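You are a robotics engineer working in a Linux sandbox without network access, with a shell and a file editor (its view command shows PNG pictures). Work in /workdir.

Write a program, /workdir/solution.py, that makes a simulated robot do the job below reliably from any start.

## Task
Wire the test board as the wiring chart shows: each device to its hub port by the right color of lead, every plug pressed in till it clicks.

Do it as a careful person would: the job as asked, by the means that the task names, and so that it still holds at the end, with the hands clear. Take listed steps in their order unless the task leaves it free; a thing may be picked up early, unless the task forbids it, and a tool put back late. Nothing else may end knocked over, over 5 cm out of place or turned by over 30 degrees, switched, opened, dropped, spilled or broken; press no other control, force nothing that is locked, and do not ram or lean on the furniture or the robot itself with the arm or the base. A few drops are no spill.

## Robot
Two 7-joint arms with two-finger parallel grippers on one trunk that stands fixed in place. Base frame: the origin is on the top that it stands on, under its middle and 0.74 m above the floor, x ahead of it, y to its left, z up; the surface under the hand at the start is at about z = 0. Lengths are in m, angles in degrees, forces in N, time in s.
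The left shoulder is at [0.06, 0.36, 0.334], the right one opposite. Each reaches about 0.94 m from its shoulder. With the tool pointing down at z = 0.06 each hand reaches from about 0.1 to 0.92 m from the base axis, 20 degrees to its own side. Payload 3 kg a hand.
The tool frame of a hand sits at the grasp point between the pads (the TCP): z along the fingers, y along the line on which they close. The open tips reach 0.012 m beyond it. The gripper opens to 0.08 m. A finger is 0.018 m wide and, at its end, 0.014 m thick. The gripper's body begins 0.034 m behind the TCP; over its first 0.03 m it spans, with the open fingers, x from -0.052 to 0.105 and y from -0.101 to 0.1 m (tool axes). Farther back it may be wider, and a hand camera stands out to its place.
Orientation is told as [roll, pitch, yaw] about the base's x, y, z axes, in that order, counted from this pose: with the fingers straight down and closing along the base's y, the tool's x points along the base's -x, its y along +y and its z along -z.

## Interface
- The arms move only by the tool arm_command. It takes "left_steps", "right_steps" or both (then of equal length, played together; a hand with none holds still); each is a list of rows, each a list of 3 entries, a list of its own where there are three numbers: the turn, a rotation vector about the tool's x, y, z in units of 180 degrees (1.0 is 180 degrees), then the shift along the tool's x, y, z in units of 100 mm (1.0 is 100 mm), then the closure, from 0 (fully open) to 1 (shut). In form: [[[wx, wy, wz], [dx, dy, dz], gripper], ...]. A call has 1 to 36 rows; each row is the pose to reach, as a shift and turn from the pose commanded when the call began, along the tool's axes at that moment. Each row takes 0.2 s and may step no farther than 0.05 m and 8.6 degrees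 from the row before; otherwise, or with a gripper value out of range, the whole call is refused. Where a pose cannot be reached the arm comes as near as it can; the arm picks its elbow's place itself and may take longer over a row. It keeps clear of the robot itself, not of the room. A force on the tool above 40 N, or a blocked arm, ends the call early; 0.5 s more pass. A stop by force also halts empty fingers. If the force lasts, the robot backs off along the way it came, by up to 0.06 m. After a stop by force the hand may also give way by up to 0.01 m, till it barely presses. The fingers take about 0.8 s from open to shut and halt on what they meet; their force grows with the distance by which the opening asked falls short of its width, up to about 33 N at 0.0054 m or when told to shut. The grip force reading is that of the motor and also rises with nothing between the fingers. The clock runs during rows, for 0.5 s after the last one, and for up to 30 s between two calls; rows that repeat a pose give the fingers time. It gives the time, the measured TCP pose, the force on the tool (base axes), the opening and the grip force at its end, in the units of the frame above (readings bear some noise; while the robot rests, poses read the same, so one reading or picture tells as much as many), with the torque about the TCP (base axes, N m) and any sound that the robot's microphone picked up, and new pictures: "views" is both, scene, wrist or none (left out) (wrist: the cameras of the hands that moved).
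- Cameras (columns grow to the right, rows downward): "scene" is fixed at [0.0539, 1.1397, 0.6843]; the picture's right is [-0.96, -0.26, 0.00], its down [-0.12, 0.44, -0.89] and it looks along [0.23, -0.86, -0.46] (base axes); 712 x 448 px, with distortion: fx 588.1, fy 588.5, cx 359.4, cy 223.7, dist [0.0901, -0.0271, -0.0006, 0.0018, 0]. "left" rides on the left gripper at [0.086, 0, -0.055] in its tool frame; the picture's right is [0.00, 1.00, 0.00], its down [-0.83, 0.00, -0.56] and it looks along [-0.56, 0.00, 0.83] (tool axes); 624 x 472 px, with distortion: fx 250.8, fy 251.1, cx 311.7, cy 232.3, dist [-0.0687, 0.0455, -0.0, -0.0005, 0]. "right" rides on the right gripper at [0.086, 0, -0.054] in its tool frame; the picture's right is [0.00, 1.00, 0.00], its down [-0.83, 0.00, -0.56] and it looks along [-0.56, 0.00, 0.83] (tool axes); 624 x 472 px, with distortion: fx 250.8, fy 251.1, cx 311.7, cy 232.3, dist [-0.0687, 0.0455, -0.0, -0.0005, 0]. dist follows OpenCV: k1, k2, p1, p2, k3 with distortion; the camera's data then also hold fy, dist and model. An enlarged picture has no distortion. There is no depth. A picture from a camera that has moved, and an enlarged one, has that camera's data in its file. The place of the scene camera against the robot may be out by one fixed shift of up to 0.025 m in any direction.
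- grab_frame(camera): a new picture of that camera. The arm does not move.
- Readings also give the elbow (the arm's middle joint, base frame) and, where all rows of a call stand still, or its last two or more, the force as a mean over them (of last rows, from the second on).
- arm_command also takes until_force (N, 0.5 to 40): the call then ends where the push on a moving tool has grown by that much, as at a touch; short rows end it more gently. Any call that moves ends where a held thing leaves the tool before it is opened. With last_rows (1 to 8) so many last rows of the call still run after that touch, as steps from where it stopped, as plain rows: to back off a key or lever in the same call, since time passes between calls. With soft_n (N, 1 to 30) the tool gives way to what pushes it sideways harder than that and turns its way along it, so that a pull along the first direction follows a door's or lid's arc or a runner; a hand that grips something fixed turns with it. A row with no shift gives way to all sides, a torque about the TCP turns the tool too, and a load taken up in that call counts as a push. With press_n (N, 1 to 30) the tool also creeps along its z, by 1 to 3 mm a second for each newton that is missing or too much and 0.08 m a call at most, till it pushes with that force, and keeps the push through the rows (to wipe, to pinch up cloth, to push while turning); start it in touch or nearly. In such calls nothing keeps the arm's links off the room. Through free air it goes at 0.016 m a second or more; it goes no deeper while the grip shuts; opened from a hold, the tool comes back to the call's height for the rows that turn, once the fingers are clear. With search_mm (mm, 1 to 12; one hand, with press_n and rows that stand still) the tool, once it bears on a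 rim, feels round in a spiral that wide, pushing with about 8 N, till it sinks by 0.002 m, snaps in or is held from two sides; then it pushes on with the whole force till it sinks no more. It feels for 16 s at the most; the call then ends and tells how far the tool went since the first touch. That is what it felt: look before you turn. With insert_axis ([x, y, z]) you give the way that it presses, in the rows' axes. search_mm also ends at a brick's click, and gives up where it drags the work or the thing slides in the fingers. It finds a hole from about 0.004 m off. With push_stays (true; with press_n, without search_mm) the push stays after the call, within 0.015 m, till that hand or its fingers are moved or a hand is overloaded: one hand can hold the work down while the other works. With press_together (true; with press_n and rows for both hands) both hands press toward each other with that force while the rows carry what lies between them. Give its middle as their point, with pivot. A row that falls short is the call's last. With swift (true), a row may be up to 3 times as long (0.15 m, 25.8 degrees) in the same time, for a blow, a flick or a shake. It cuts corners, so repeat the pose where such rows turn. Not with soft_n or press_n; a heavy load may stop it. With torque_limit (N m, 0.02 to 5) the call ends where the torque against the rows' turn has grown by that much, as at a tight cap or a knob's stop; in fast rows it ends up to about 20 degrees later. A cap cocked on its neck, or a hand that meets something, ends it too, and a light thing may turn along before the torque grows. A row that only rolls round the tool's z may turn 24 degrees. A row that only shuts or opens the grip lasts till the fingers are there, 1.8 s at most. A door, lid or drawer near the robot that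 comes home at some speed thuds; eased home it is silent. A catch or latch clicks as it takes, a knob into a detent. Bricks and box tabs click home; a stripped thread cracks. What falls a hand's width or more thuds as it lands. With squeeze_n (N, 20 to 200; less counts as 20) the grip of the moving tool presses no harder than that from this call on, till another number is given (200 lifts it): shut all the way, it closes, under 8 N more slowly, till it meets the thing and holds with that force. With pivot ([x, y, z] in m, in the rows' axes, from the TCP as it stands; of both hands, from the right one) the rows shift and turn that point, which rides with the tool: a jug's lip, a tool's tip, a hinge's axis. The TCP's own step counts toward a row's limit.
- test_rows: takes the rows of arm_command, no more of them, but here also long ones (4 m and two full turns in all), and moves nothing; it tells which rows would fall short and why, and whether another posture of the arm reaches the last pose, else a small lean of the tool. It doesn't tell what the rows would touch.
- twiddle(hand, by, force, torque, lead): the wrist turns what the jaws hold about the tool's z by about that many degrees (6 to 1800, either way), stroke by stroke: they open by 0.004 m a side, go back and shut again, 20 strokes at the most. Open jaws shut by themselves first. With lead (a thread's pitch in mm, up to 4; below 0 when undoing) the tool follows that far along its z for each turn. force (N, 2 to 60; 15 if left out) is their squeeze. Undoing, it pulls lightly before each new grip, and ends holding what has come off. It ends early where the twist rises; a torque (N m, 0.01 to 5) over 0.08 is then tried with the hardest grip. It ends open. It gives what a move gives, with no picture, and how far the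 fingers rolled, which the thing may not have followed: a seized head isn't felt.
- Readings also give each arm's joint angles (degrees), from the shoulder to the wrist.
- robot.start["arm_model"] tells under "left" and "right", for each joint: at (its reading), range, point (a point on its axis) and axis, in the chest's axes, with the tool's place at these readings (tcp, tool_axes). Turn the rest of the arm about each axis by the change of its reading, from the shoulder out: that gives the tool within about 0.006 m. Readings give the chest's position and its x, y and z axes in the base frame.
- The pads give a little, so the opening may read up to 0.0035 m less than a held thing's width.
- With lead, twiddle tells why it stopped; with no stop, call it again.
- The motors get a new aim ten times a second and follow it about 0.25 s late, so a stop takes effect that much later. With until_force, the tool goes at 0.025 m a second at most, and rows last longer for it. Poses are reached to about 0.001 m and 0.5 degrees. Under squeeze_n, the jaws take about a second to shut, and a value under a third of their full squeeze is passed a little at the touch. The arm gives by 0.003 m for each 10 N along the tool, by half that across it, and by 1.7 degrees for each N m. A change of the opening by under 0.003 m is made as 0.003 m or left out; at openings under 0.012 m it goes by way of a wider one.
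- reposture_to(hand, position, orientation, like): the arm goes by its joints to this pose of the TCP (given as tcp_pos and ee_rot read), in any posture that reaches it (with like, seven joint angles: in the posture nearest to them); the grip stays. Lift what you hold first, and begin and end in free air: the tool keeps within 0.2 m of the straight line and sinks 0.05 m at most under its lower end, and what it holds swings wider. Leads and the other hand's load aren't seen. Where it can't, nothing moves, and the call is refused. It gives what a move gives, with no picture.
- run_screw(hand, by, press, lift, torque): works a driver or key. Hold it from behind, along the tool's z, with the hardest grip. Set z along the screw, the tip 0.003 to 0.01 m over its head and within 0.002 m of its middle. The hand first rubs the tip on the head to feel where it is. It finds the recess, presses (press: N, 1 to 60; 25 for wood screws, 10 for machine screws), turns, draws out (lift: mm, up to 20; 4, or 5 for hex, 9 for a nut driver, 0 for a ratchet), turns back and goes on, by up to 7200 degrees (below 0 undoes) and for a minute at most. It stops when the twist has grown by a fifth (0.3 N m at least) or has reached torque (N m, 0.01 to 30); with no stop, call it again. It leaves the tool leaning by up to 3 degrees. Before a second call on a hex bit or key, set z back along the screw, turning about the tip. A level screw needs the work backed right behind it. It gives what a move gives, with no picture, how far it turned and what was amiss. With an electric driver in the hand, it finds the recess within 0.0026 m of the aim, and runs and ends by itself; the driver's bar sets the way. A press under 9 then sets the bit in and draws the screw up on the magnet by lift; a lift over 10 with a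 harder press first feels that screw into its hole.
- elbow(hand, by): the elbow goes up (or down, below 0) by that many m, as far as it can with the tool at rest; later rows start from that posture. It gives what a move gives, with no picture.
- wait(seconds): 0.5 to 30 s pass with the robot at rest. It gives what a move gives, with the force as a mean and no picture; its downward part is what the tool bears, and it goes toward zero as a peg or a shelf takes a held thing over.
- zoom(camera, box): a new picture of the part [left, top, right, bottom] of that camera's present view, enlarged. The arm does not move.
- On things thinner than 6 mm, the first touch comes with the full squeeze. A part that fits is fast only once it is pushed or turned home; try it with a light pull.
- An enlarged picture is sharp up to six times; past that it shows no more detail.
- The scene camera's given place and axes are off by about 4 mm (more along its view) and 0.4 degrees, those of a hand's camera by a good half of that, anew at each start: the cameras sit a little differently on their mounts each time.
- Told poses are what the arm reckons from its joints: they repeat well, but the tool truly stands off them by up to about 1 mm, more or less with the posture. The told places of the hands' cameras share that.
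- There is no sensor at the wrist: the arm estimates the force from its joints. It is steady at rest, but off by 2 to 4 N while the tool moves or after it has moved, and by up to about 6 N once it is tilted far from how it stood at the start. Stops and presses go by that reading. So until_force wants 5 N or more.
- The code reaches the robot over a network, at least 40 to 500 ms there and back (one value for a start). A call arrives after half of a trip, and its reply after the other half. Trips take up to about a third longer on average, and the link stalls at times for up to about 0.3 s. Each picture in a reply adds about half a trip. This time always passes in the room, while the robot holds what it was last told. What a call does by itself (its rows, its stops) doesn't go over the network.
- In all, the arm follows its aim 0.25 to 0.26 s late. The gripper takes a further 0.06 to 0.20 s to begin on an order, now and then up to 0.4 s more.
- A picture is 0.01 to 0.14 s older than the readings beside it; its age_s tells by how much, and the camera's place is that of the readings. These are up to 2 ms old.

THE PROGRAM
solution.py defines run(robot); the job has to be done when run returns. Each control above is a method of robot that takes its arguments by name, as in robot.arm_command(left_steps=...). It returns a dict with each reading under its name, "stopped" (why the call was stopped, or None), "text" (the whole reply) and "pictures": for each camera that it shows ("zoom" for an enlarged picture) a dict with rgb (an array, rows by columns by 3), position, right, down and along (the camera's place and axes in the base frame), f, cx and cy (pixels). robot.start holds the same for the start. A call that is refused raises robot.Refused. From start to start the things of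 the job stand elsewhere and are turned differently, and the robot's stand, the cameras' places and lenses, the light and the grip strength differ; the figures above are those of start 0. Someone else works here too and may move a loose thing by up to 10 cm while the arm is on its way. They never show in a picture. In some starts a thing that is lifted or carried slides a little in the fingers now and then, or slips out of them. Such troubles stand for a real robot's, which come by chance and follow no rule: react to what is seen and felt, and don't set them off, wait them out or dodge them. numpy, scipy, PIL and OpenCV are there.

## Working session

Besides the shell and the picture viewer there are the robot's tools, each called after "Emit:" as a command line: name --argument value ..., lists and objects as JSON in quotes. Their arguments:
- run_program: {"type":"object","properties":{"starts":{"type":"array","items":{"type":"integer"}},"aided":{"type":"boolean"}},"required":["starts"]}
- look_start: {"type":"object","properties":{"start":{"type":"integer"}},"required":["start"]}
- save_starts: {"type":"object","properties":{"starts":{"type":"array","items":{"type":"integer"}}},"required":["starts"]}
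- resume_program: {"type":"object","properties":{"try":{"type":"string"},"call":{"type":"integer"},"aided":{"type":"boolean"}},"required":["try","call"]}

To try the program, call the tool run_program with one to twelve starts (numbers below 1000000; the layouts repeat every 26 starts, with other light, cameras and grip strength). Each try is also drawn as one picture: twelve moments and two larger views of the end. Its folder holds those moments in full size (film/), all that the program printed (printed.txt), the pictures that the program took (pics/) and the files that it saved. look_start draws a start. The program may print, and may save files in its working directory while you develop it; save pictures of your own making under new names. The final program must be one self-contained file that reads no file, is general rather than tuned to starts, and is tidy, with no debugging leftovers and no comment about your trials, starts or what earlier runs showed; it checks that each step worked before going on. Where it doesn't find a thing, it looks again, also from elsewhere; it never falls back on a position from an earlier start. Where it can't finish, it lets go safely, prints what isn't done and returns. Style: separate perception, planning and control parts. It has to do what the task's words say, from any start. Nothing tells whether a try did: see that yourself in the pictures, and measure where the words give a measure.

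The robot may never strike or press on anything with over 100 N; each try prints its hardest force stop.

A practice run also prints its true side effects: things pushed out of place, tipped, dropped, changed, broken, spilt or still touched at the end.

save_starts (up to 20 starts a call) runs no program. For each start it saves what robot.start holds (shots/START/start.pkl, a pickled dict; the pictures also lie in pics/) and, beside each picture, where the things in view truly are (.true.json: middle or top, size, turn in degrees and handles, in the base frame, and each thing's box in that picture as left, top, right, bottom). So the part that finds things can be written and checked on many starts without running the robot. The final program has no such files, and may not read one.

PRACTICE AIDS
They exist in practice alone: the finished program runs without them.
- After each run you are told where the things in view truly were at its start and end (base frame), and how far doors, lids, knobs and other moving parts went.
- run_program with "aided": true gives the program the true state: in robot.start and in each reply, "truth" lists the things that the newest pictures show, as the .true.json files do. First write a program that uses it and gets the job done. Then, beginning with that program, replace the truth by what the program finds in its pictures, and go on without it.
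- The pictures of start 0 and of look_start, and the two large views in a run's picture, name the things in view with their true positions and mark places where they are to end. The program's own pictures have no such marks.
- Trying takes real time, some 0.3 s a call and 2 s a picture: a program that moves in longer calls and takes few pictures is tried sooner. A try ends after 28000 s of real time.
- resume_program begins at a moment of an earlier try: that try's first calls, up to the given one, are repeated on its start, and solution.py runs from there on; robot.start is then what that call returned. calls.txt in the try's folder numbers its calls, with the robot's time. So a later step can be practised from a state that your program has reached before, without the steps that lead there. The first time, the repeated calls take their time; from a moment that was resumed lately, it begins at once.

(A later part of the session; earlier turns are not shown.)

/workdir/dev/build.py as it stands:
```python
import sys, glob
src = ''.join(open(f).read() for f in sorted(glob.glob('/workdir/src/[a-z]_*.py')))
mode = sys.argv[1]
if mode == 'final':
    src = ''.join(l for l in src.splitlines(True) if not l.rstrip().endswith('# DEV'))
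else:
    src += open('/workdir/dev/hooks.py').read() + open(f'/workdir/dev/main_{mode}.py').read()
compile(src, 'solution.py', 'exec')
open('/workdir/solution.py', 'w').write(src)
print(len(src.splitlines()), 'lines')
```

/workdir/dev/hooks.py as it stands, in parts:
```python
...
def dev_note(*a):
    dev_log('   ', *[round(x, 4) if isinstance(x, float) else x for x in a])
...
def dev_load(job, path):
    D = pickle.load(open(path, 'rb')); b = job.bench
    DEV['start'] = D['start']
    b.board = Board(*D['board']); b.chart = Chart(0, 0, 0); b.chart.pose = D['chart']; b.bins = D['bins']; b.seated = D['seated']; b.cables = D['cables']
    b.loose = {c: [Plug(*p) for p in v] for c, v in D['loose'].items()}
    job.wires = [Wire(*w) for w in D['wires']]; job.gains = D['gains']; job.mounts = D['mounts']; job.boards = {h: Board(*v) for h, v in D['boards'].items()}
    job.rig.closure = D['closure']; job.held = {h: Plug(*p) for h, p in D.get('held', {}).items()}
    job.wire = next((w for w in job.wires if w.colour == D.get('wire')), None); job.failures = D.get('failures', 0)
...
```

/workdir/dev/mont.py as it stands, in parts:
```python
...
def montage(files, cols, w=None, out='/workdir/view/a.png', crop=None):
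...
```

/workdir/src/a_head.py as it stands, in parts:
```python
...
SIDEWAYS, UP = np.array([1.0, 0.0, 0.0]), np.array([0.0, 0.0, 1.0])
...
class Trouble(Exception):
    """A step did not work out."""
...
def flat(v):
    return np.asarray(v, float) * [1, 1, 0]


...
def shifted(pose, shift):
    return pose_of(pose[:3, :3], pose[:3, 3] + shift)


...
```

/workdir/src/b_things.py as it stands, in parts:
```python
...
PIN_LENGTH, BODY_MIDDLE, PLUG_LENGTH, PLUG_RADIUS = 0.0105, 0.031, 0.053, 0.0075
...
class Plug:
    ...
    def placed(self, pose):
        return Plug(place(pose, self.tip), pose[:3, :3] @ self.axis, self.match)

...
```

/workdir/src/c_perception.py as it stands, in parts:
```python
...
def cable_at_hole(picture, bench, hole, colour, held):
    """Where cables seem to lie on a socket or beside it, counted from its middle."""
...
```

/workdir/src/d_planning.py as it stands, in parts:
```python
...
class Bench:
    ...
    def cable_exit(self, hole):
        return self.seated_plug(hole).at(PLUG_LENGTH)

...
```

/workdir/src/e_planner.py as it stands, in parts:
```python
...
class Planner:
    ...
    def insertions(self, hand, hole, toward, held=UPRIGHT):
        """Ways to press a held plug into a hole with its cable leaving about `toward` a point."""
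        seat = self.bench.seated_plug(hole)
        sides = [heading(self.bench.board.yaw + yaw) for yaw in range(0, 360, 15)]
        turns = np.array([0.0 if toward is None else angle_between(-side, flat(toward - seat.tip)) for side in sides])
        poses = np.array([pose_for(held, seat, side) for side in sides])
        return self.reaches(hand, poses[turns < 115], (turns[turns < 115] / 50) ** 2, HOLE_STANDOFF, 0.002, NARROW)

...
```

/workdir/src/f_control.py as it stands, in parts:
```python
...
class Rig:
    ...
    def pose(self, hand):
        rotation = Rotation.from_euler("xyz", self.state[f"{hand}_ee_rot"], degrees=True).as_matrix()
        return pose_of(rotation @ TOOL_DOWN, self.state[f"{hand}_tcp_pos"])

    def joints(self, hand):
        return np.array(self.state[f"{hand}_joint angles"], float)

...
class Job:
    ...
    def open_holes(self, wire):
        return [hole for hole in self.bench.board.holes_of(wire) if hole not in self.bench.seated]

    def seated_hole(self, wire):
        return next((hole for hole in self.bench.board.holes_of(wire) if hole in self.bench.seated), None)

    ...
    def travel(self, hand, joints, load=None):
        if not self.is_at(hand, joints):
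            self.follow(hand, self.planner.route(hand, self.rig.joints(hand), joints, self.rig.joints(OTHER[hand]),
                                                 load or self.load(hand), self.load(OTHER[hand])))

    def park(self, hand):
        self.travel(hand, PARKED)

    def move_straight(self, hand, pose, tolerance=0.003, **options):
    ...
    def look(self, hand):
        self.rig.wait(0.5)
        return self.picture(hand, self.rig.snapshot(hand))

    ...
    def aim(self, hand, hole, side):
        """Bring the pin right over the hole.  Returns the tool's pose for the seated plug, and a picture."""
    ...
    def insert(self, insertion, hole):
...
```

```bash
cd /workdir; awk '/STEP call 247/,/STEP call 356/' runs/028_start5/log.txt | grep -v "^    pic" | sed -E 's/\[[-0-9, ]*\] F/F/; s/stopped in row [0-9]+ \((left|right) hand\)://' | cut -c1-190
```

```text
STEP call 247 t521 yellow {'right': (array([ 1.2, -0.7, 37.7]), array([0.02, 0.01, 1.  ]))} {0: 'blue', 8: 'blue', 3: 'yellow'}
248 t529 rep l [0.3215, 0.3711, 0.453] F [1.4, -1.1, 0.2] gap 0.0357   
249 t530 rep l [0.2727, 0.5888, 0.5697] F [0.8, -0.8, 1.2] gap 0.0357   
250 t534 rep r [0.3554, 0.0508, 0.2553] F [-0.1, -0.5, 0.5] gap 0.0141   
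251 t537 rep r [0.3387, 0.0711, 0.1709] F [-0.6, -0.2, 0.8] gap 0.0141   
252 t539 rep r [0.3329, 0.0786, 0.1216] F [-0.3, -0.9, 1.2] gap 0.0141   
253 t540 arm r [0.3308, 0.0792, 0.0934] F [0.1, -0.2, 0.5] gap 0.0141   
    held right yellow m0.75 tip [ 2.7 -0.2 36.9] axis [ 0.084 -0.001  0.996] err [ 0.   0.5 -0.1] tilt 1/3.6
    cable 147 0.005
    sweep (array([ 0.004 ,  0.0069, -0.    ]), array([-0.0101, -0.0173,  0.    ]))
256 t547 arm r [0.3359, 0.087, 0.0929] F [0.9, -0.9, 1.1] gap 0.0141   
257 t550 arm r [0.3352, 0.0871, 0.0709] F [0.7, -0.6, 1.6] gap 0.0141 {'until_force': 5}  the force on the tool change stopped in row 10 (right hand): the force on the tool changed by as muc
    level -0.0001
258 t551 arm r [0.3353, 0.0871, 0.072] F [-0.3, -0.3, 1.4] gap 0.0141   
259 t554 arm r [0.3224, 0.0627, 0.0721] F [0.1, -0.3, 1.3] gap 0.0141 {'until_force': 10}  
260 t555 arm r [0.3316, 0.0796, 0.0763] F [0.0, 0.0, 0.2] gap 0.0141   
261 t556 arm r [0.3323, 0.0804, 0.0751] F [-0.4, -0.4, 0.1] gap 0.0141   
262 t558 arm r [0.3322, 0.0802, 0.0704] F [-0.4, -0.6, 2.5] gap 0.0141 {'until_force': 6}  the force on the tool changed stopped in row 3 (right hand): the force on the tool changed by as mu
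    touch 0.0099
263 t564 arm r [0.3356, 0.0819, 0.0646] F [-0.7, -1.5, 2.0] gap 0.0141 {'press_n': 15, 'search_mm': 5}  it sank and bears again, or i the right tool went since the first touch: [0.0035, 0.00
    searched 0.0041 [0.0038 0.0018 0.0041]
264 t565 arm r [0.3377, 0.0825, 0.0635] F [-1.2, -5.5, 24.8] gap 0.0141   
    pressed 0.003 [-1.2, -5.5, 24.8] 
265 t567 arm r [0.3395, 0.0826, 0.0577] F [0.6, -9.3, 34.5] gap 0.0141   
    pressed -0.0028 [0.6, -9.3, 34.5] 
266 t568 arm r [0.3356, 0.0819, 0.0674] F [1.4, -0.7, -0.5] gap 0.0141   
267 t570 arm r [0.34, 0.0823, 0.0828] F [-0.2, -0.5, 0.4] gap 0.0141   
268 t571 arm r [0.3316, 0.08, 0.0928] F [0.2, -1.6, 1.4] gap 0.0141   
    held right yellow m0.77 tip [-2.2  0.1 31.8] axis [0.032 0.005 0.999] err [-0.8  0.3 -1.3] tilt 12/3.0
271 t578 arm r [0.3344, 0.0817, 0.0878] F [-0.4, -0.1, 0.9] gap 0.0141   
    held right yellow m0.78 tip [-2.7  0.2 31.8] axis [0.016 0.009 1.   ] err [-0.8 -0.1 -1.4] tilt 9/1.0
    cable 155 0.0092
274 t585 arm r [0.3349, 0.0805, 0.0711] F [-1.1, -0.3, 1.4] gap 0.0141   
275 t586 arm r [0.3347, 0.0807, 0.0643] F [-0.1, -0.4, 1.0] gap 0.0141 {'until_force': 6}  the force on the tool changed stopped in row 4 (right hand): the force on the tool changed by as mu
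    touch 0.009
276 t590 arm r [0.3372, 0.0815, 0.059] F [-0.8, -0.8, 1.9] gap 0.0141 {'press_n': 15, 'search_mm': 5}  it sank and bears again, or i the right tool went since the first touch: [0.0022, 0.000
    searched 0.0037 [0.0028 0.0006 0.0037]
277 t592 arm r [0.3377, 0.0819, 0.0584] F [-3.5, -7.3, 22.0] gap 0.0141   
    pressed 0.0031 [-3.5, -7.3, 22.0] 
278 t594 arm r [0.3408, 0.0826, 0.0576] F [0.5, -1.9, 7.9] gap 0.0141   the force on the tool passed  stops so far: 1, the hardest at 41 N stopped in row 6 (right hand): the force on the too
    pressed 0.0023 [0.5, -1.9, 7.9] 
279 t596 arm r [0.3406, 0.0827, 0.0794] F [0.2, 0.9, 0.3] gap 0.0141   stops so far: 1, the hardest at 41 N
280 t597 arm r [0.3405, 0.0826, 0.0834] F [-1.1, -0.4, -0.1] gap 0.0141   stops so far: 1, the hardest at 41 N
281 t598 arm r [0.3345, 0.0806, 0.0871] F [0.2, -0.6, 0.9] gap 0.0141   stops so far: 1, the hardest at 41 N
    held right yellow m0.80 tip [-5.6  0.2 29. ] axis [-0.028  0.01   1.   ] err [-2.4 -0.6 -1.4] tilt 14/2.4
284 t601 arm r [0.3357, 0.0813, 0.0859] F [0.1, 0.2, 0.5] gap 0.0141   stops so far: 1, the hardest at 41 N
    held right yellow m0.80 tip [-6.5  0.1 29.2] axis [-0.059  0.012  0.998] err [-2.   0.3 -2. ] tilt 11/1.9
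    cable 120 0.0114
287 t605 arm r [0.3357, 0.0817, 0.0684] F [0.5, -0.6, 1.9] gap 0.0141   stops so far: 1, the hardest at 41 N
288 t607 arm r [0.3384, 0.0818, 0.0598] F [2.0, 2.9, 2.6] gap 0.0141 {'until_force': 6}  the force on the tool changed stops so far: 1, the hardest at 41 N stopped in row 6 (right hand): the
    touch 0.0067
289 t609 arm r [0.3383, 0.0818, 0.0554] F [1.4, -4.9, 21.7] gap 0.0141   stops so far: 1, the hardest at 41 N
    pressed 0.0023 [1.4, -4.9, 21.7] 
290 t611 arm r [0.3395, 0.0822, 0.0555] F [0.3, -2.4, 7.2] gap 0.0141   the force on the tool passed  stops so far: 2, the hardest at 43 N stopped in row 5 (right hand): the force on the too
    pressed 0.0024 [0.3, -2.4, 7.2] 
291 t612 arm r [0.3396, 0.0822, 0.0778] F [-0.2, 0.5, 0.6] gap 0.0141   stops so far: 2, the hardest at 43 N
292 t613 arm r [0.3358, 0.081, 0.0856] F [0.0, 0.7, 0.1] gap 0.0141   stops so far: 2, the hardest at 43 N
    held right yellow m0.84 tip [-9.5  0.3 27.7] axis [-0.135  0.011  0.991] err [-2.9 -0.4 -2.3] tilt 11/4.4
    cable 152 0.0106
295 t617 arm r [0.3364, 0.0817, 0.0687] F [0.4, 1.0, -0.2] gap 0.0141   stops so far: 2, the hardest at 43 N
296 t619 arm r [0.3382, 0.082, 0.0586] F [-0.7, -0.5, 3.8] gap 0.0141 {'until_force': 6}  the force on the tool changed stops so far: 2, the hardest at 43 N stopped in row 6 (right hand): th
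    touch 0.0063
297 t621 arm r [0.338, 0.0817, 0.0537] F [1.4, -6.7, 20.7] gap 0.0141   stops so far: 2, the hardest at 43 N
    pressed 0.0014 [1.4, -6.7, 20.7] 
298 t622 arm r [0.3388, 0.0817, 0.0544] F [1.5, -0.8, 5.6] gap 0.0141   the force on the tool passed  stops so far: 3, the hardest at 43 N stopped in row 5 (right hand): the force on the too
    pressed 0.0021 [1.5, -0.8, 5.6] 
299 t624 arm r [0.3383, 0.0817, 0.077] F [0.4, -0.1, 0.1] gap 0.0141   stops so far: 3, the hardest at 43 N
    SETBACK the yellow plug does not click in
300 t625 arm r [0.3388, 0.082, 0.1306] F [-1.0, 0.2, 0.8] gap 0.0141   stops so far: 3, the hardest at 43 N
STEP call 300 t625 yellow {'right': (array([-9.5,  0.3, 27.7]), array([-0.14,  0.01,  0.99]))} {0: 'blue', 8: 'blue', 3: 'yellow'}
301 t626 rep r [0.3336, 0.0795, 0.1767] F [0.7, -0.1, 0.7] gap 0.0141   stops so far: 3, the hardest at 43 N
302 t628 rep r [0.3291, 0.0785, 0.1115] F [-0.1, -0.4, 0.3] gap 0.0141   stops so far: 3, the hardest at 43 N
303 t629 arm r [0.3369, 0.0818, 0.0852] F [-1.5, -0.7, 1.1] gap 0.0141   stops so far: 3, the hardest at 43 N
    held right yellow m0.83 tip [-11.4   0.5  26.7] axis [-0.184  0.01   0.983] err [-3.3 -1.  -2.5] tilt 10/3.0
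    cable 130 0.0085
306 t632 arm r [0.3372, 0.0819, 0.0675] F [0.0, -0.2, 1.6] gap 0.0141   stops so far: 3, the hardest at 43 N
307 t634 arm r [0.3373, 0.0824, 0.0593] F [-0.4, -0.4, 1.6] gap 0.0141 {'until_force': 6}  the force on the tool changed stops so far: 3, the hardest at 43 N stopped in row 5 (right hand): t
    touch 0.0074
308 t636 arm r [0.3379, 0.0817, 0.0529] F [-0.9, -6.4, 20.5] gap 0.0141   stops so far: 3, the hardest at 43 N
    pressed 0.001 [-0.9, -6.4, 20.5] 
309 t638 arm r [0.3391, 0.0823, 0.054] F [-0.3, -1.9, 8.4] gap 0.0141   the force on the tool passed  stops so far: 4, the hardest at 43 N stopped in row 5 (right hand): the force on the too
    pressed 0.0021 [-0.3, -1.9, 8.4] 
310 t639 arm r [0.3389, 0.0817, 0.0768] F [-0.4, 0.5, 0.7] gap 0.0141   stops so far: 4, the hardest at 43 N
311 t640 arm r [0.3372, 0.0821, 0.0847] F [-0.3, 0.1, 0.9] gap 0.0141   stops so far: 4, the hardest at 43 N
    held right yellow m0.84 tip [-12.9   0.4  26.1] axis [-0.224  0.012  0.974] err [-3.4 -0.7 -3.1] tilt 9/2.5
    cable 102 0.0099
314 t644 arm r [0.3376, 0.0814, 0.0679] F [1.0, 0.0, 2.3] gap 0.0141   stops so far: 4, the hardest at 43 N
315 t646 arm r [0.3379, 0.0819, 0.0587] F [1.0, 0.6, 2.8] gap 0.0141 {'until_force': 6}  the force on the tool changed stops so far: 4, the hardest at 43 N stopped in row 5 (right hand): the
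    touch 0.0068
316 t648 arm r [0.3379, 0.0818, 0.0524] F [-2.0, -4.3, 20.2] gap 0.0141   stops so far: 4, the hardest at 43 N
    pressed 0.0005 [-2.0, -4.3, 20.2] 
317 t650 arm r [0.3379, 0.0821, 0.0518] F [-4.5, -11.2, 40.0] gap 0.0141   stops so far: 4, the hardest at 43 N
    pressed -0.0001 [-4.5, -11.2, 40.0] 
318 t651 arm r [0.3382, 0.0824, 0.0607] F [0.5, 0.5, 1.2] gap 0.0141   stops so far: 4, the hardest at 43 N
319 t652 arm r [0.3379, 0.0818, 0.0768] F [0.0, -0.6, 0.8] gap 0.0141   stops so far: 4, the hardest at 43 N
320 t653 arm r [0.338, 0.0817, 0.0845] F [-0.5, -1.0, 0.1] gap 0.0141   stops so far: 4, the hardest at 43 N
    held right yellow m0.84 tip [-13.4   0.4  26. ] axis [-0.239  0.014  0.971] err [-3.6 -0.9 -3.3] tilt 7/0.9
    cable 100 0.0081
323 t657 arm r [0.3379, 0.0821, 0.0678] F [0.2, 0.8, 1.3] gap 0.0141   stops so far: 4, the hardest at 43 N
324 t658 arm r [0.3379, 0.0817, 0.058] F [1.0, -0.3, 2.2] gap 0.0141 {'until_force': 6}  the force on the tool changed stops so far: 4, the hardest at 43 N stopped in row 5 (right hand): the
    touch 0.0061
325 t660 arm r [0.3378, 0.0815, 0.0527] F [-1.0, -4.9, 16.8] gap 0.0141   stops so far: 4, the hardest at 43 N
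    pressed 0.0008 [-1.0, -4.9, 16.8] 
326 t662 arm r [0.3382, 0.0818, 0.0538] F [1.1, -1.1, 7.3] gap 0.0141   the force on the tool passed  stops so far: 5, the hardest at 43 N stopped in row 5 (right hand): the force on the too
    pressed 0.0019 [1.1, -1.1, 7.3] 
327 t664 arm r [0.338, 0.0816, 0.0771] F [-0.8, -0.2, 0.6] gap 0.0141   stops so far: 5, the hardest at 43 N
328 t665 arm r [0.3382, 0.0821, 0.0837] F [-0.6, -0.2, 1.4] gap 0.0141   stops so far: 5, the hardest at 43 N
    held right yellow m0.82 tip [-13.3   0.6  26. ] axis [-0.238  0.012  0.971] err [-3.3 -0.9 -3.2] tilt 6/0.3
    cable 100 0.0067
331 t668 arm r [0.3375, 0.0819, 0.0682] F [0.3, 1.4, 0.8] gap 0.0141   stops so far: 5, the hardest at 43 N
332 t671 arm r [0.3382, 0.0817, 0.0571] F [0.5, 0.5, 2.8] gap 0.0141 {'until_force': 6}  the force on the tool changed stops so far: 5, the hardest at 43 N stopped in row 7 (right hand): the
    touch 0.0051
333 t672 arm r [0.3378, 0.0818, 0.0523] F [1.8, -6.5, 20.4] gap 0.0141   stops so far: 5, the hardest at 43 N
    pressed 0.0003 [1.8, -6.5, 20.4] 
334 t674 arm r [0.3378, 0.0818, 0.0538] F [1.7, -1.7, 7.0] gap 0.0141   the force on the tool passed  stops so far: 6, the hardest at 43 N stopped in row 5 (right hand): the force on the too
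    pressed 0.0018 [1.7, -1.7, 7.0] 
335 t676 arm r [0.338, 0.0817, 0.077] F [0.2, 1.2, 0.8] gap 0.0141   stops so far: 6, the hardest at 43 N
    SETBACK the yellow plug does not click in
336 t677 arm r [0.338, 0.0818, 0.1297] F [0.3, 0.1, 1.5] gap 0.0141   stops so far: 6, the hardest at 43 N
STEP call 336 t677 yellow {'right': (array([-13.3,   0.6,  26. ]), array([-0.24,  0.01,  0.97]))} {0: 'blue', 8: 'blue', 3: 'yellow'}
337 t681 rep r [0.2327, 0.1032, 0.1816] F [0.2, 0.4, 1.4] gap 0.0141   stops so far: 6, the hardest at 43 N
338 t684 rep r [0.1505, 0.1198, 0.1181] F [0.8, -0.3, 0.2] gap 0.0141   stops so far: 6, the hardest at 43 N
339 t688 arm r [0.1303, 0.1203, 0.0403] F [-0.9, -0.7, 1.0] gap 0.0141 {'until_force': 9}  stops so far: 6, the hardest at 43 N
340 t690 arm r [0.1303, 0.1203, 0.0404] F [-0.9, -0.7, 1.1] gap 0.0361   stops so far: 6, the hardest at 43 N
341 t692 arm r [0.1618, 0.1198, 0.156] F [-0.2, -0.5, 0.0] gap 0.0361   stops so far: 6, the hardest at 43 N
STEP call 341 t692 yellow {} {0: 'blue', 8: 'blue', 3: 'yellow'}
342 t694 rep r [0.2912, -0.1124, 0.3124] F [0.6, 0.2, 0.5] gap 0.0361   stops so far: 6, the hardest at 43 N
343 t696 rep r [0.3804, -0.27, 0.4199] F [0.3, -0.1, 0.3] gap 0.0361   stops so far: 6, the hardest at 43 N
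346 t701 rep l [0.3699, 0.2991, 0.4342] F [0.5, 1.2, -0.4] gap 0.0357   stops so far: 6, the hardest at 43 N
347 t702 rep l [0.38, 0.2697, 0.4203] F [0.8, 1.0, 0.7] gap 0.0357   stops so far: 6, the hardest at 43 N
    fetch ['-12.5 yellow right [0.144 0.087] 0', '0.4 yellow right [0.144 0.087] 1', '5.4 purple right [0.471 0.27 ] 0', '5.4 green right [0.215 0.301] 0']
350 t718 rep l [0.2825, 0.5584, 0.5565] F [1.9, 0.2, -0.3] gap 0.0357   stops so far: 6, the hardest at 43 N
351 t719 rep l [0.273, 0.5886, 0.5699] F [1.3, -0.6, -0.7] gap 0.0357   stops so far: 6, the hardest at 43 N
352 t721 arm r [0.3804, -0.27, 0.4199] F [-0.1, 0.0, 1.0] gap 0.0241   stops so far: 6, the hardest at 43 N
353 t727 rep r [0.1452, 0.1069, 0.134] F [0.7, -0.4, 1.2] gap 0.0241   stops so far: 6, the hardest at 43 N
    SETBACK the yellow plug is not where the right hand can pick it up
356 t731 arm r [0.145, 0.1075, 0.204] F [-0.3, 0.4, 0.2] gap 0.0241   stops so far: 6, the hardest at 43 N
STEP call 356 t731 yellow {} {0: 'blue', 8: 'blue', 3: 'yellow'}
```

```bash
cd /workdir; awk '/STEP call 247/,/STEP call 300/' runs/028_start5/log.txt | grep "^    pic"; cat dev/mont.py; ls runs/028_start5/film | head -20
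```

```text
    pic 53 right call 255
    pic 54 right call 270
    pic 55 right call 273
    pic 56 right call 283
    pic 57 right call 286
    pic 58 right call 294
import sys, cv2, numpy as np, glob, os
def montage(files, cols, w=None, out='/workdir/view/a.png', crop=None):
    ims=[]
    for f in files:
        im=cv2.imread(f)
        if im is None: continue
        if crop: im=im[crop[1]:crop[3],crop[0]:crop[2]]
        w=w or im.shape[1]
        im=cv2.resize(im,(w,int(im.shape[0]*w/im.shape[1])),interpolation=cv2.INTER_AREA)
        cv2.putText(im,os.path.basename(f)[:-4],(4,14),0,0.45,(0,255,255),1); ims.append(im)
    h=max(i.shape[0] for i in ims)
    ims=[np.pad(i,((0,h-i.shape[0]),(0,0),(0,0))) for i in ims]
    while len(ims)%cols: ims.append(np.zeros_like(ims[0]))
    cv2.imwrite(out,np.vstack([np.hstack(ims[i:i+cols]) for i in range(0,len(ims),cols)]))
if __name__=='__main__':
    d=sorted(glob.glob('/workdir/runs/*'))[-1] if sys.argv[1]=='last' else sorted(glob.glob('/workdir/runs/'+sys.argv[1]+'*'))[-1]
    fs=[]
    for n in sys.argv[4:]: fs+=sorted(glob.glob(d+'/'+n+'.png'))
    montage(fs,int(sys.argv[2]),int(sys.argv[3]))
00_0s.png
01_34s.png
02_56s.png
03_103s.png
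04_169s.png
05_223s.png
06_312s.png
07_386s.png
08_547s.png
09_757s.png
10_841s.png
11_975s.png
```

```bash
cd /workdir; python3 - <<'E'
import sys; sys.path.insert(0,'dev')
from mont import *
montage(['runs/028_start5/p%03d.png'%k for k in (53,54,55,56,57,58)],3,560,crop=(190,130,440,400))
E
```

```text
(no output)
```

View /workdir/view/a.png

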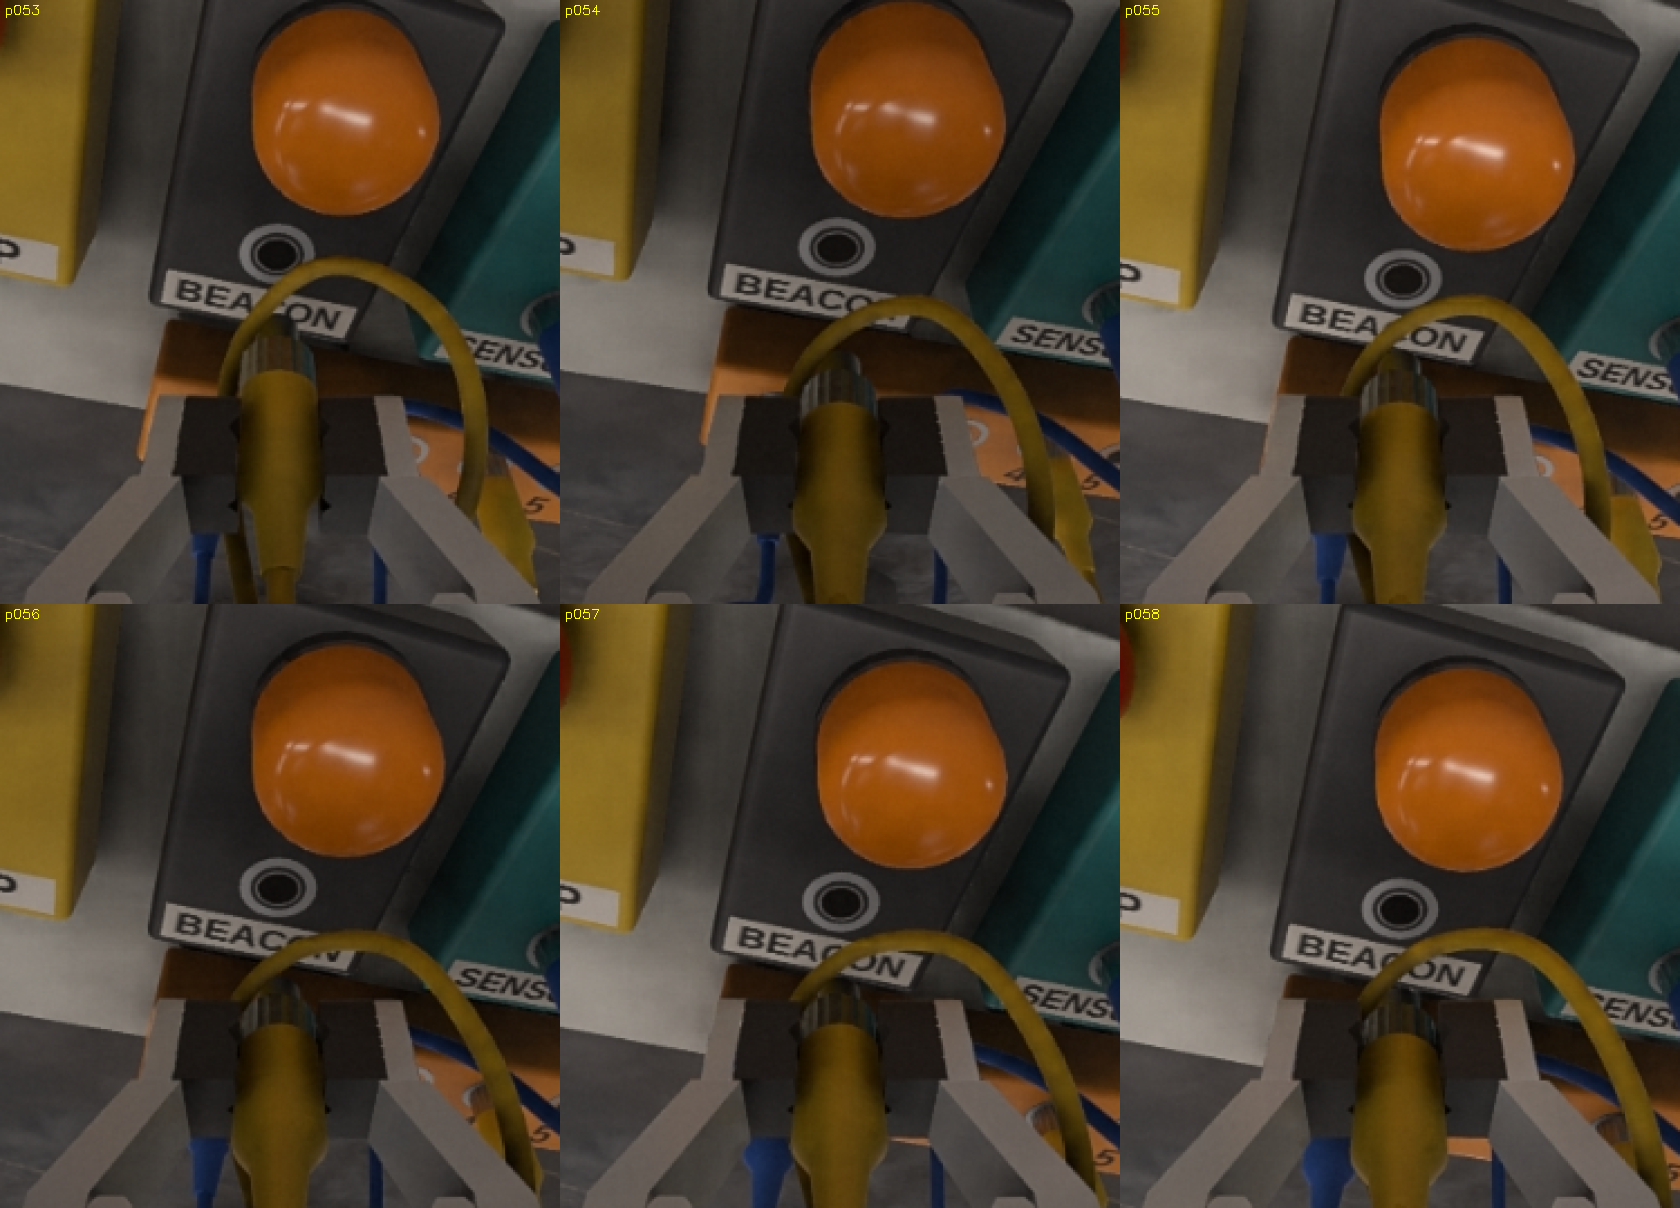

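```bash
cd /workdir; cat > dev/main_x.py <<'E'
def dev_main(job):
    dev_load(job,'/workdir/runs/028_start5/step247.pkl')
    hand='right'; hole=job.open_holes(job.wire)[0]; mate=job.bench.cable_exit(job.seated_hole(job.wire))
    job.park('left')
    opts=job.planner.insertions(hand,hole,None,job.held[hand])
    toward=flat(mate-job.bench.board.holes[hole]); ty=np.degrees(np.arctan2(toward[1],toward[0]))
    def off(o): return (np.degrees(np.arctan2(-o.pose[1,0],-o.pose[0,0]))-ty+180)%360-180
    dev_note(sorted((round(off(o)),round(o.cost,1)) for o in opts))
    for want in (0,45,90,0,-45,-90,-120):
        o=min(opts,key=lambda o:abs(off(o)-want)+o.cost*3+np.abs(o.ready-job.rig.joints(hand)).max()/20)
        try:
            job.move_straight(hand,shifted(job.rig.pose(hand),(0.2-job.rig.pose(hand)[2,3])*UP),0.01)
            job.travel(hand,o.ready)
            seat,pic=job.aim(hand,hole,o.pose[:3,0])
            cable=cable_at_hole(pic,job.bench,hole,'yellow',job.held[hand].placed(job.rig.pose(hand)))
            dev_note('OFF',off(o),len(cable),np.linalg.norm(cable,axis=1).min() if len(cable) else None)
            job.move_straight(hand,shifted(seat,(PIN_LENGTH+0.003)*UP))
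            job.look(hand)
        except Trouble as t: dev_note('T',t)
    raise Trouble('end')
E
python3 dev/build.py x
```

```text
1935 lines
```

Emit:
resume_program --try "028_start5" --call 247 --aided true

```text
start 5: the program ran to its end; ended at 632 s after 66 calls; force stops 0; side effects: tb yellow lead a is still touched; tb yellow lead is still touched; picture: runs/029_start5/film.png
truly, at the start (base frame, m): red lead middle [0.377, 0.368, 0.004]; red plug middle [0.321, 0.285, 0.008], turned 160.0 degrees; red plug middle [0.367, 0.268, 0.008], turned -16.0 degrees; yellow lead middle [0.283, -0.4, 0.004]; yellow plug middle [0.277, -0.3, 0.008], turned -11.0 degrees; yellow plug middle [0.326, -0.31, 0.008], turned 169.0 degrees; blue lead middle [0.454, -0.404, 0.004]; blue plug middle [0.389, -0.328, 0.008], turned -155.0 degrees; blue plug middle [0.434, -0.306, 0.008], turned 27.0 degrees; green lead middle [0.209, 0.395, 0.004]; green plug middle [0.168, 0.305, 0.008], turned 170.0 degrees; green plug middle [0.217, 0.296, 0.008], turned -10.0 degrees; purple lead middle [0.409, 0.341, 0.005]; purple plug middle [0.433, 0.243, 0.007], turned 29.0 degrees; purple plug middle [0.476, 0.268, 0.007], turned 27.0 degrees; wiring chart middle [0.644, 0.071, 0.133], turned -88.0 degrees
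truly, at the end (base frame, m): red lead middle [0.377, 0.368, 0.004]; red plug middle [0.321, 0.285, 0.008], turned 160.0 degrees; red plug middle [0.367, 0.268, 0.008], turned -16.0 degrees; yellow lead middle [0.307, 0.059, 0.076]; yellow plug middle [0.331, 0.082, 0.064], turned -29.0 degrees; yellow plug middle [0.26, -0.016, 0.05], turned -92.0 degrees; blue lead middle [0.286, 0.042, 0.078]; blue plug middle [0.332, 0.001, 0.05], turned -59.0 degrees; blue plug middle [0.26, 0.08, 0.05], turned -125.0 degrees; green lead middle [0.209, 0.395, 0.004]; green plug middle [0.168, 0.305, 0.008], turned 170.0 degrees; green plug middle [0.217, 0.296, 0.008], turned -10.0 degrees; purple lead middle [0.409, 0.341, 0.005]; purple plug middle [0.433, 0.243, 0.007], turned 29.0 degrees; purple plug middle [0.476, 0.268, 0.007], turned 27.0 degrees; wiring chart middle [0.644, 0.071, 0.133], turned -88.0 degrees
Not done: end
calls 66 pics 14 cpu 14 seated 3
```

```bash
cd /workdir; grep "OFF\|^    \[\|    T \|held" runs/029_start5/log.txt | cut -c1-330; python3 - <<'E'
import sys; sys.path.insert(0,'dev')
from mont import *
montage(['runs/029_start5/p%03d.png'%k for k in (0,2,4,6,8,10,12,1,3,5,7,9,11,13)],7,280,crop=(150,110,480,440))
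E
```

```text
    [(-98, np.float64(1.6)), (-83, np.float64(0.8)), (-68, np.float64(0.2)), (-53, np.float64(0.0)), (-38, np.float64(0.2)), (-23, np.float64(0.9)), (-8, np.float64(2.0)), (97, np.float64(1.0)), (112, np.float64(0.2)), (127, np.float64(0.0)), (142, np.float64(0.2)), (157, np.float64(0.8)), (172, np.float64(1.7))]
    held right yellow m0.84 tip [ 2.3 -0.3 36.8] axis [0.074 0.001 0.997] err [-0.5  0.7  0.2] tilt 1/3.0
    OFF -8.1301 0 None
    held right yellow m0.84 tip [ 3.3 -0.3 36.6] axis [0.109 0.001 0.994] err [ 0.5  1.  -0.4] tilt 4/2.0
    OFF -8.1301 0 None
    held right yellow m0.77 tip [ 4.5  0.2 37.3] axis [ 0.132 -0.002  0.991] err [-1.1  1.3 -0.4] tilt 6/1.2
    OFF 96.8699 0 None
    held right yellow m0.71 tip [ 4.5 -0.2 37. ] axis [ 0.135 -0.     0.991] err [1.4 1.1 0.4] tilt 10/0.3
    OFF -8.1301 0 None
    held right yellow m0.77 tip [ 4.6 -0.1 37. ] axis [ 0.137 -0.002  0.991] err [ 1.3  0.7 -0.6] tilt 10/0.3
    OFF -38.1301 0 None
    held right yellow m0.78 tip [ 3.9  0.4 36.8] axis [ 0.123 -0.007  0.992] err [ 1.1 -0.8 -0.1] tilt 10/0.7
    OFF -83.1301 0 None
    held right yellow m0.76 tip [ 4.3  0.6 36.8] axis [ 0.135 -0.005  0.991] err [ 0.9 -1.8 -0.1] tilt 9/0.9
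    OFF -98.1301 0 None
```

View /workdir/view/a.png

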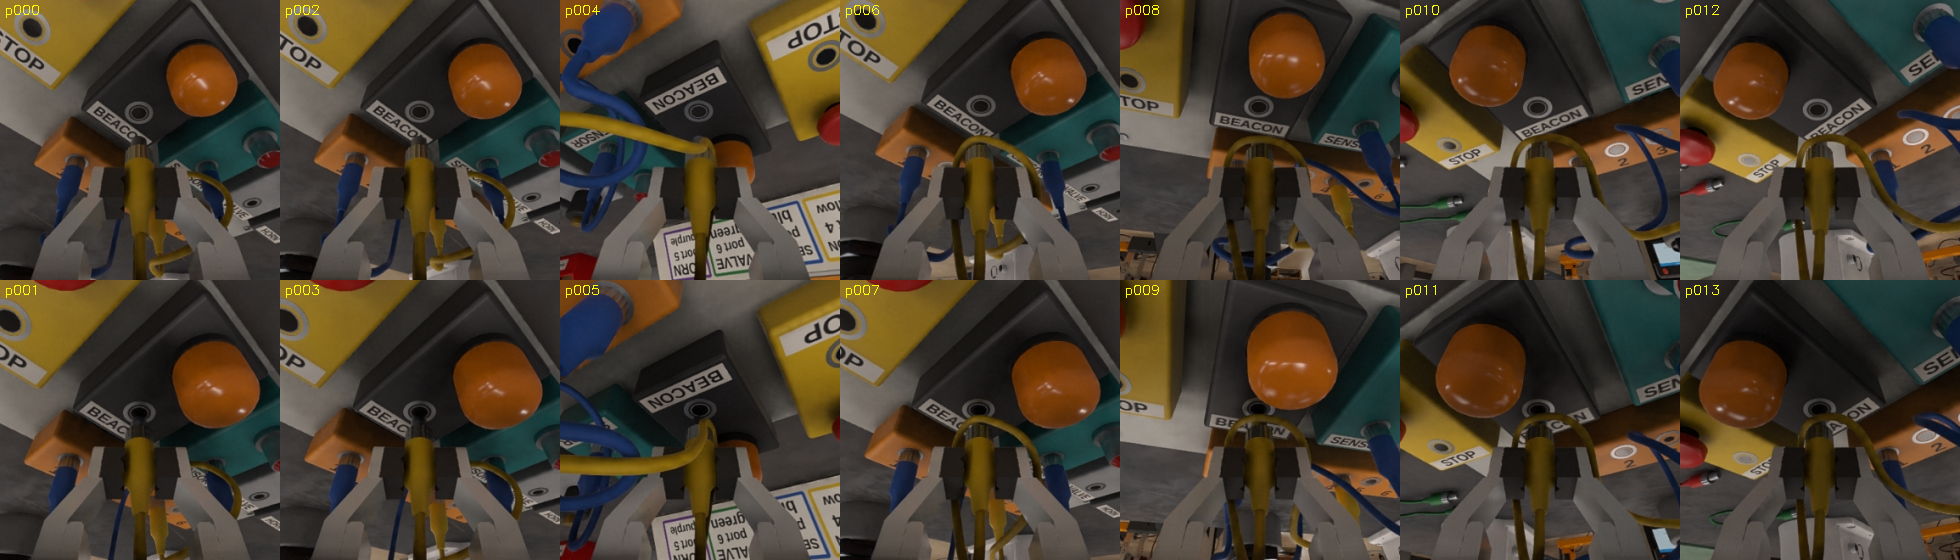

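```bash
cd /workdir; f(){ grep -n "held $2 $3\|touch\|searched\|pressed\|sweep\|    cable" runs/028_start$1/log.txt | grep -v " arm " | awk -v p="held $2 $3" '$0~p{c=8} c>0{print; c--}' | tail -n ${4:-16} | cut -c1-150; }; echo 1; f 1 left purple; echo 3; f 3 left green 14; echo 4; f 4 right yellow;  echo 8; f 8 left purple
```

```text
1
270:    searched 0.008 [ 0.002 -0.005  0.008]
275:    held left purple m0.89 tip [-1.3  0.3 36.5] axis [-0.01   0.006  1.   ] err [ 0.6 -0.1 -0.2] tilt 13/3.0
276:    cable 0 None
279:    touch 0.0106
281:    searched 0.0033 [ 0.0038 -0.0017  0.0033]
283:    pressed 0.0023 [-2.6, 1.0, 24.2] 
285:    pressed -0.0036 [0.7, 1.6, 33.0] 
290:    held left purple m0.86 tip [-5.4  0.5 31.5] axis [-0.043  0.011  0.999] err [-0.7  1.2 -1.4] tilt 10/1.8
293:    held left purple m0.87 tip [-6.7  0.6 31.7] axis [-0.092  0.014  0.996] err [-1.6  1.3 -1.6] tilt 8/2.7
294:    cable 0 None
297:    touch 0.0047
299:    pressed 0.0022 [-1.8, 2.1, 12.7] 
301:    pressed -0.002 [-3.6, 8.2, 30.1] snap
367:    cable 46 0.0162
370:    touch 0.0087
372:    searched 0.0036 [ 0.0007 -0.      0.0036]
3
267:    cable 0 None
270:    touch 0.01
272:    searched 0.0034 [ 0.0038 -0.0006  0.0034]
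274:    pressed 0.0028 [-3.3, 7.1, 18.4] 
276:    pressed 0.001 [-1.8, 4.2, 6.2] 
280:    held left green m0.89 tip [-2.7 -0.3 34.3] axis [-0.058 -0.008  0.998] err [ 0.8  0.1 -0.8] tilt 12/5.6
283:    held left green m0.93 tip [-4.3 -0.3 34.1] axis [-0.111 -0.013  0.994] err [ 0.3 -0.4 -0.7] tilt 7/3.3
284:    cable 8 0.0228
287:    touch 0.006
289:    pressed 0.0029 [-2.4, 7.2, 16.5] 
291:    pressed -0.0008 [-7.7, 14.8, 34.2] snap
358:    cable 0 None
361:    touch 0.0097
363:    searched 0.0039 [-0.0006 -0.0006  0.0039]
4
282:    held right yellow m0.92 tip [-3.2  0.5 31.6] axis [ 0.005 -0.01   1.   ] err [ 1.5 -0.8 -0.7] tilt 12/2.9
285:    held right yellow m0.90 tip [-3.9  0.4 31.6] axis [-0.019 -0.011  1.   ] err [ 1.2 -0.6 -0.5] tilt 9/1.3
286:    cable 0 None
289:    touch 0.0095
291:    searched 0.0042 [0.0049 0.0008 0.0042]
293:    pressed 0.0033 [-2.1, -6.0, 21.0] 
295:    pressed -0.0012 [0.6, -8.1, 35.5] 
300:    held right yellow m0.92 tip [-9.   0.5 28.5] axis [-0.13  -0.005  0.991] err [-0.2 -0.9 -1.7] tilt 15/6.4
303:    held right yellow m0.91 tip [-11.1   0.5  28.4] axis [-0.203 -0.004  0.979] err [ 0.1 -0.3 -1.2] tilt 9/4.1
304:    cable 0 None
307:    touch 0.0084
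309:    searched 0.0026 [ 0.0022 -0.0001  0.0026]
311:    pressed 0.0018 [-2.4, -5.8, 18.9] 
313:    pressed -0.0016 [-5.9, -13.3, 35.2] snap
376:    cable 0 None
379:    touch 0.0094
8
368:    held left purple m0.91 tip [-5.4  0.8 32.3] axis [-0.124 -0.005  0.992] err [-0.8 -1.2 -0.2] tilt 11/7.6
371:    held left purple m0.93 tip [-6.4  0.6 32.5] axis [-0.165 -0.007  0.986] err [-0.  -1.4 -0.3] tilt 4/2.8
372:    cable 0 None
375:    touch 0.0081
377:    searched 0.003 [ 0.0036 -0.0031  0.003 ]
379:    pressed 0.0028 [-4.4, 9.2, 20.3] 
381:    pressed -0.0031 [-0.7, 7.7, 29.3] 
386:    held left purple m0.90 tip [-11.4   0.8  29.2] axis [-0.275 -0.01   0.961] err [-1.  -1.5 -1.3] tilt 6/6.6
389:    held left purple m0.92 tip [-12.    0.7  29. ] axis [-0.294 -0.006  0.956] err [-0.6 -1.3 -0.9] tilt 1/1.0
390:    cable 0 None
393:    touch 0.0044
395:    pressed 0.0026 [-3.4, 5.5, 14.3] 
397:    pressed -0.0017 [-5.9, 10.6, 30.1] snap
463:    cable 4 0.03
466:    touch 0.011
468:    searched 0.0048 [-0.0017 -0.0018  0.0048]
```

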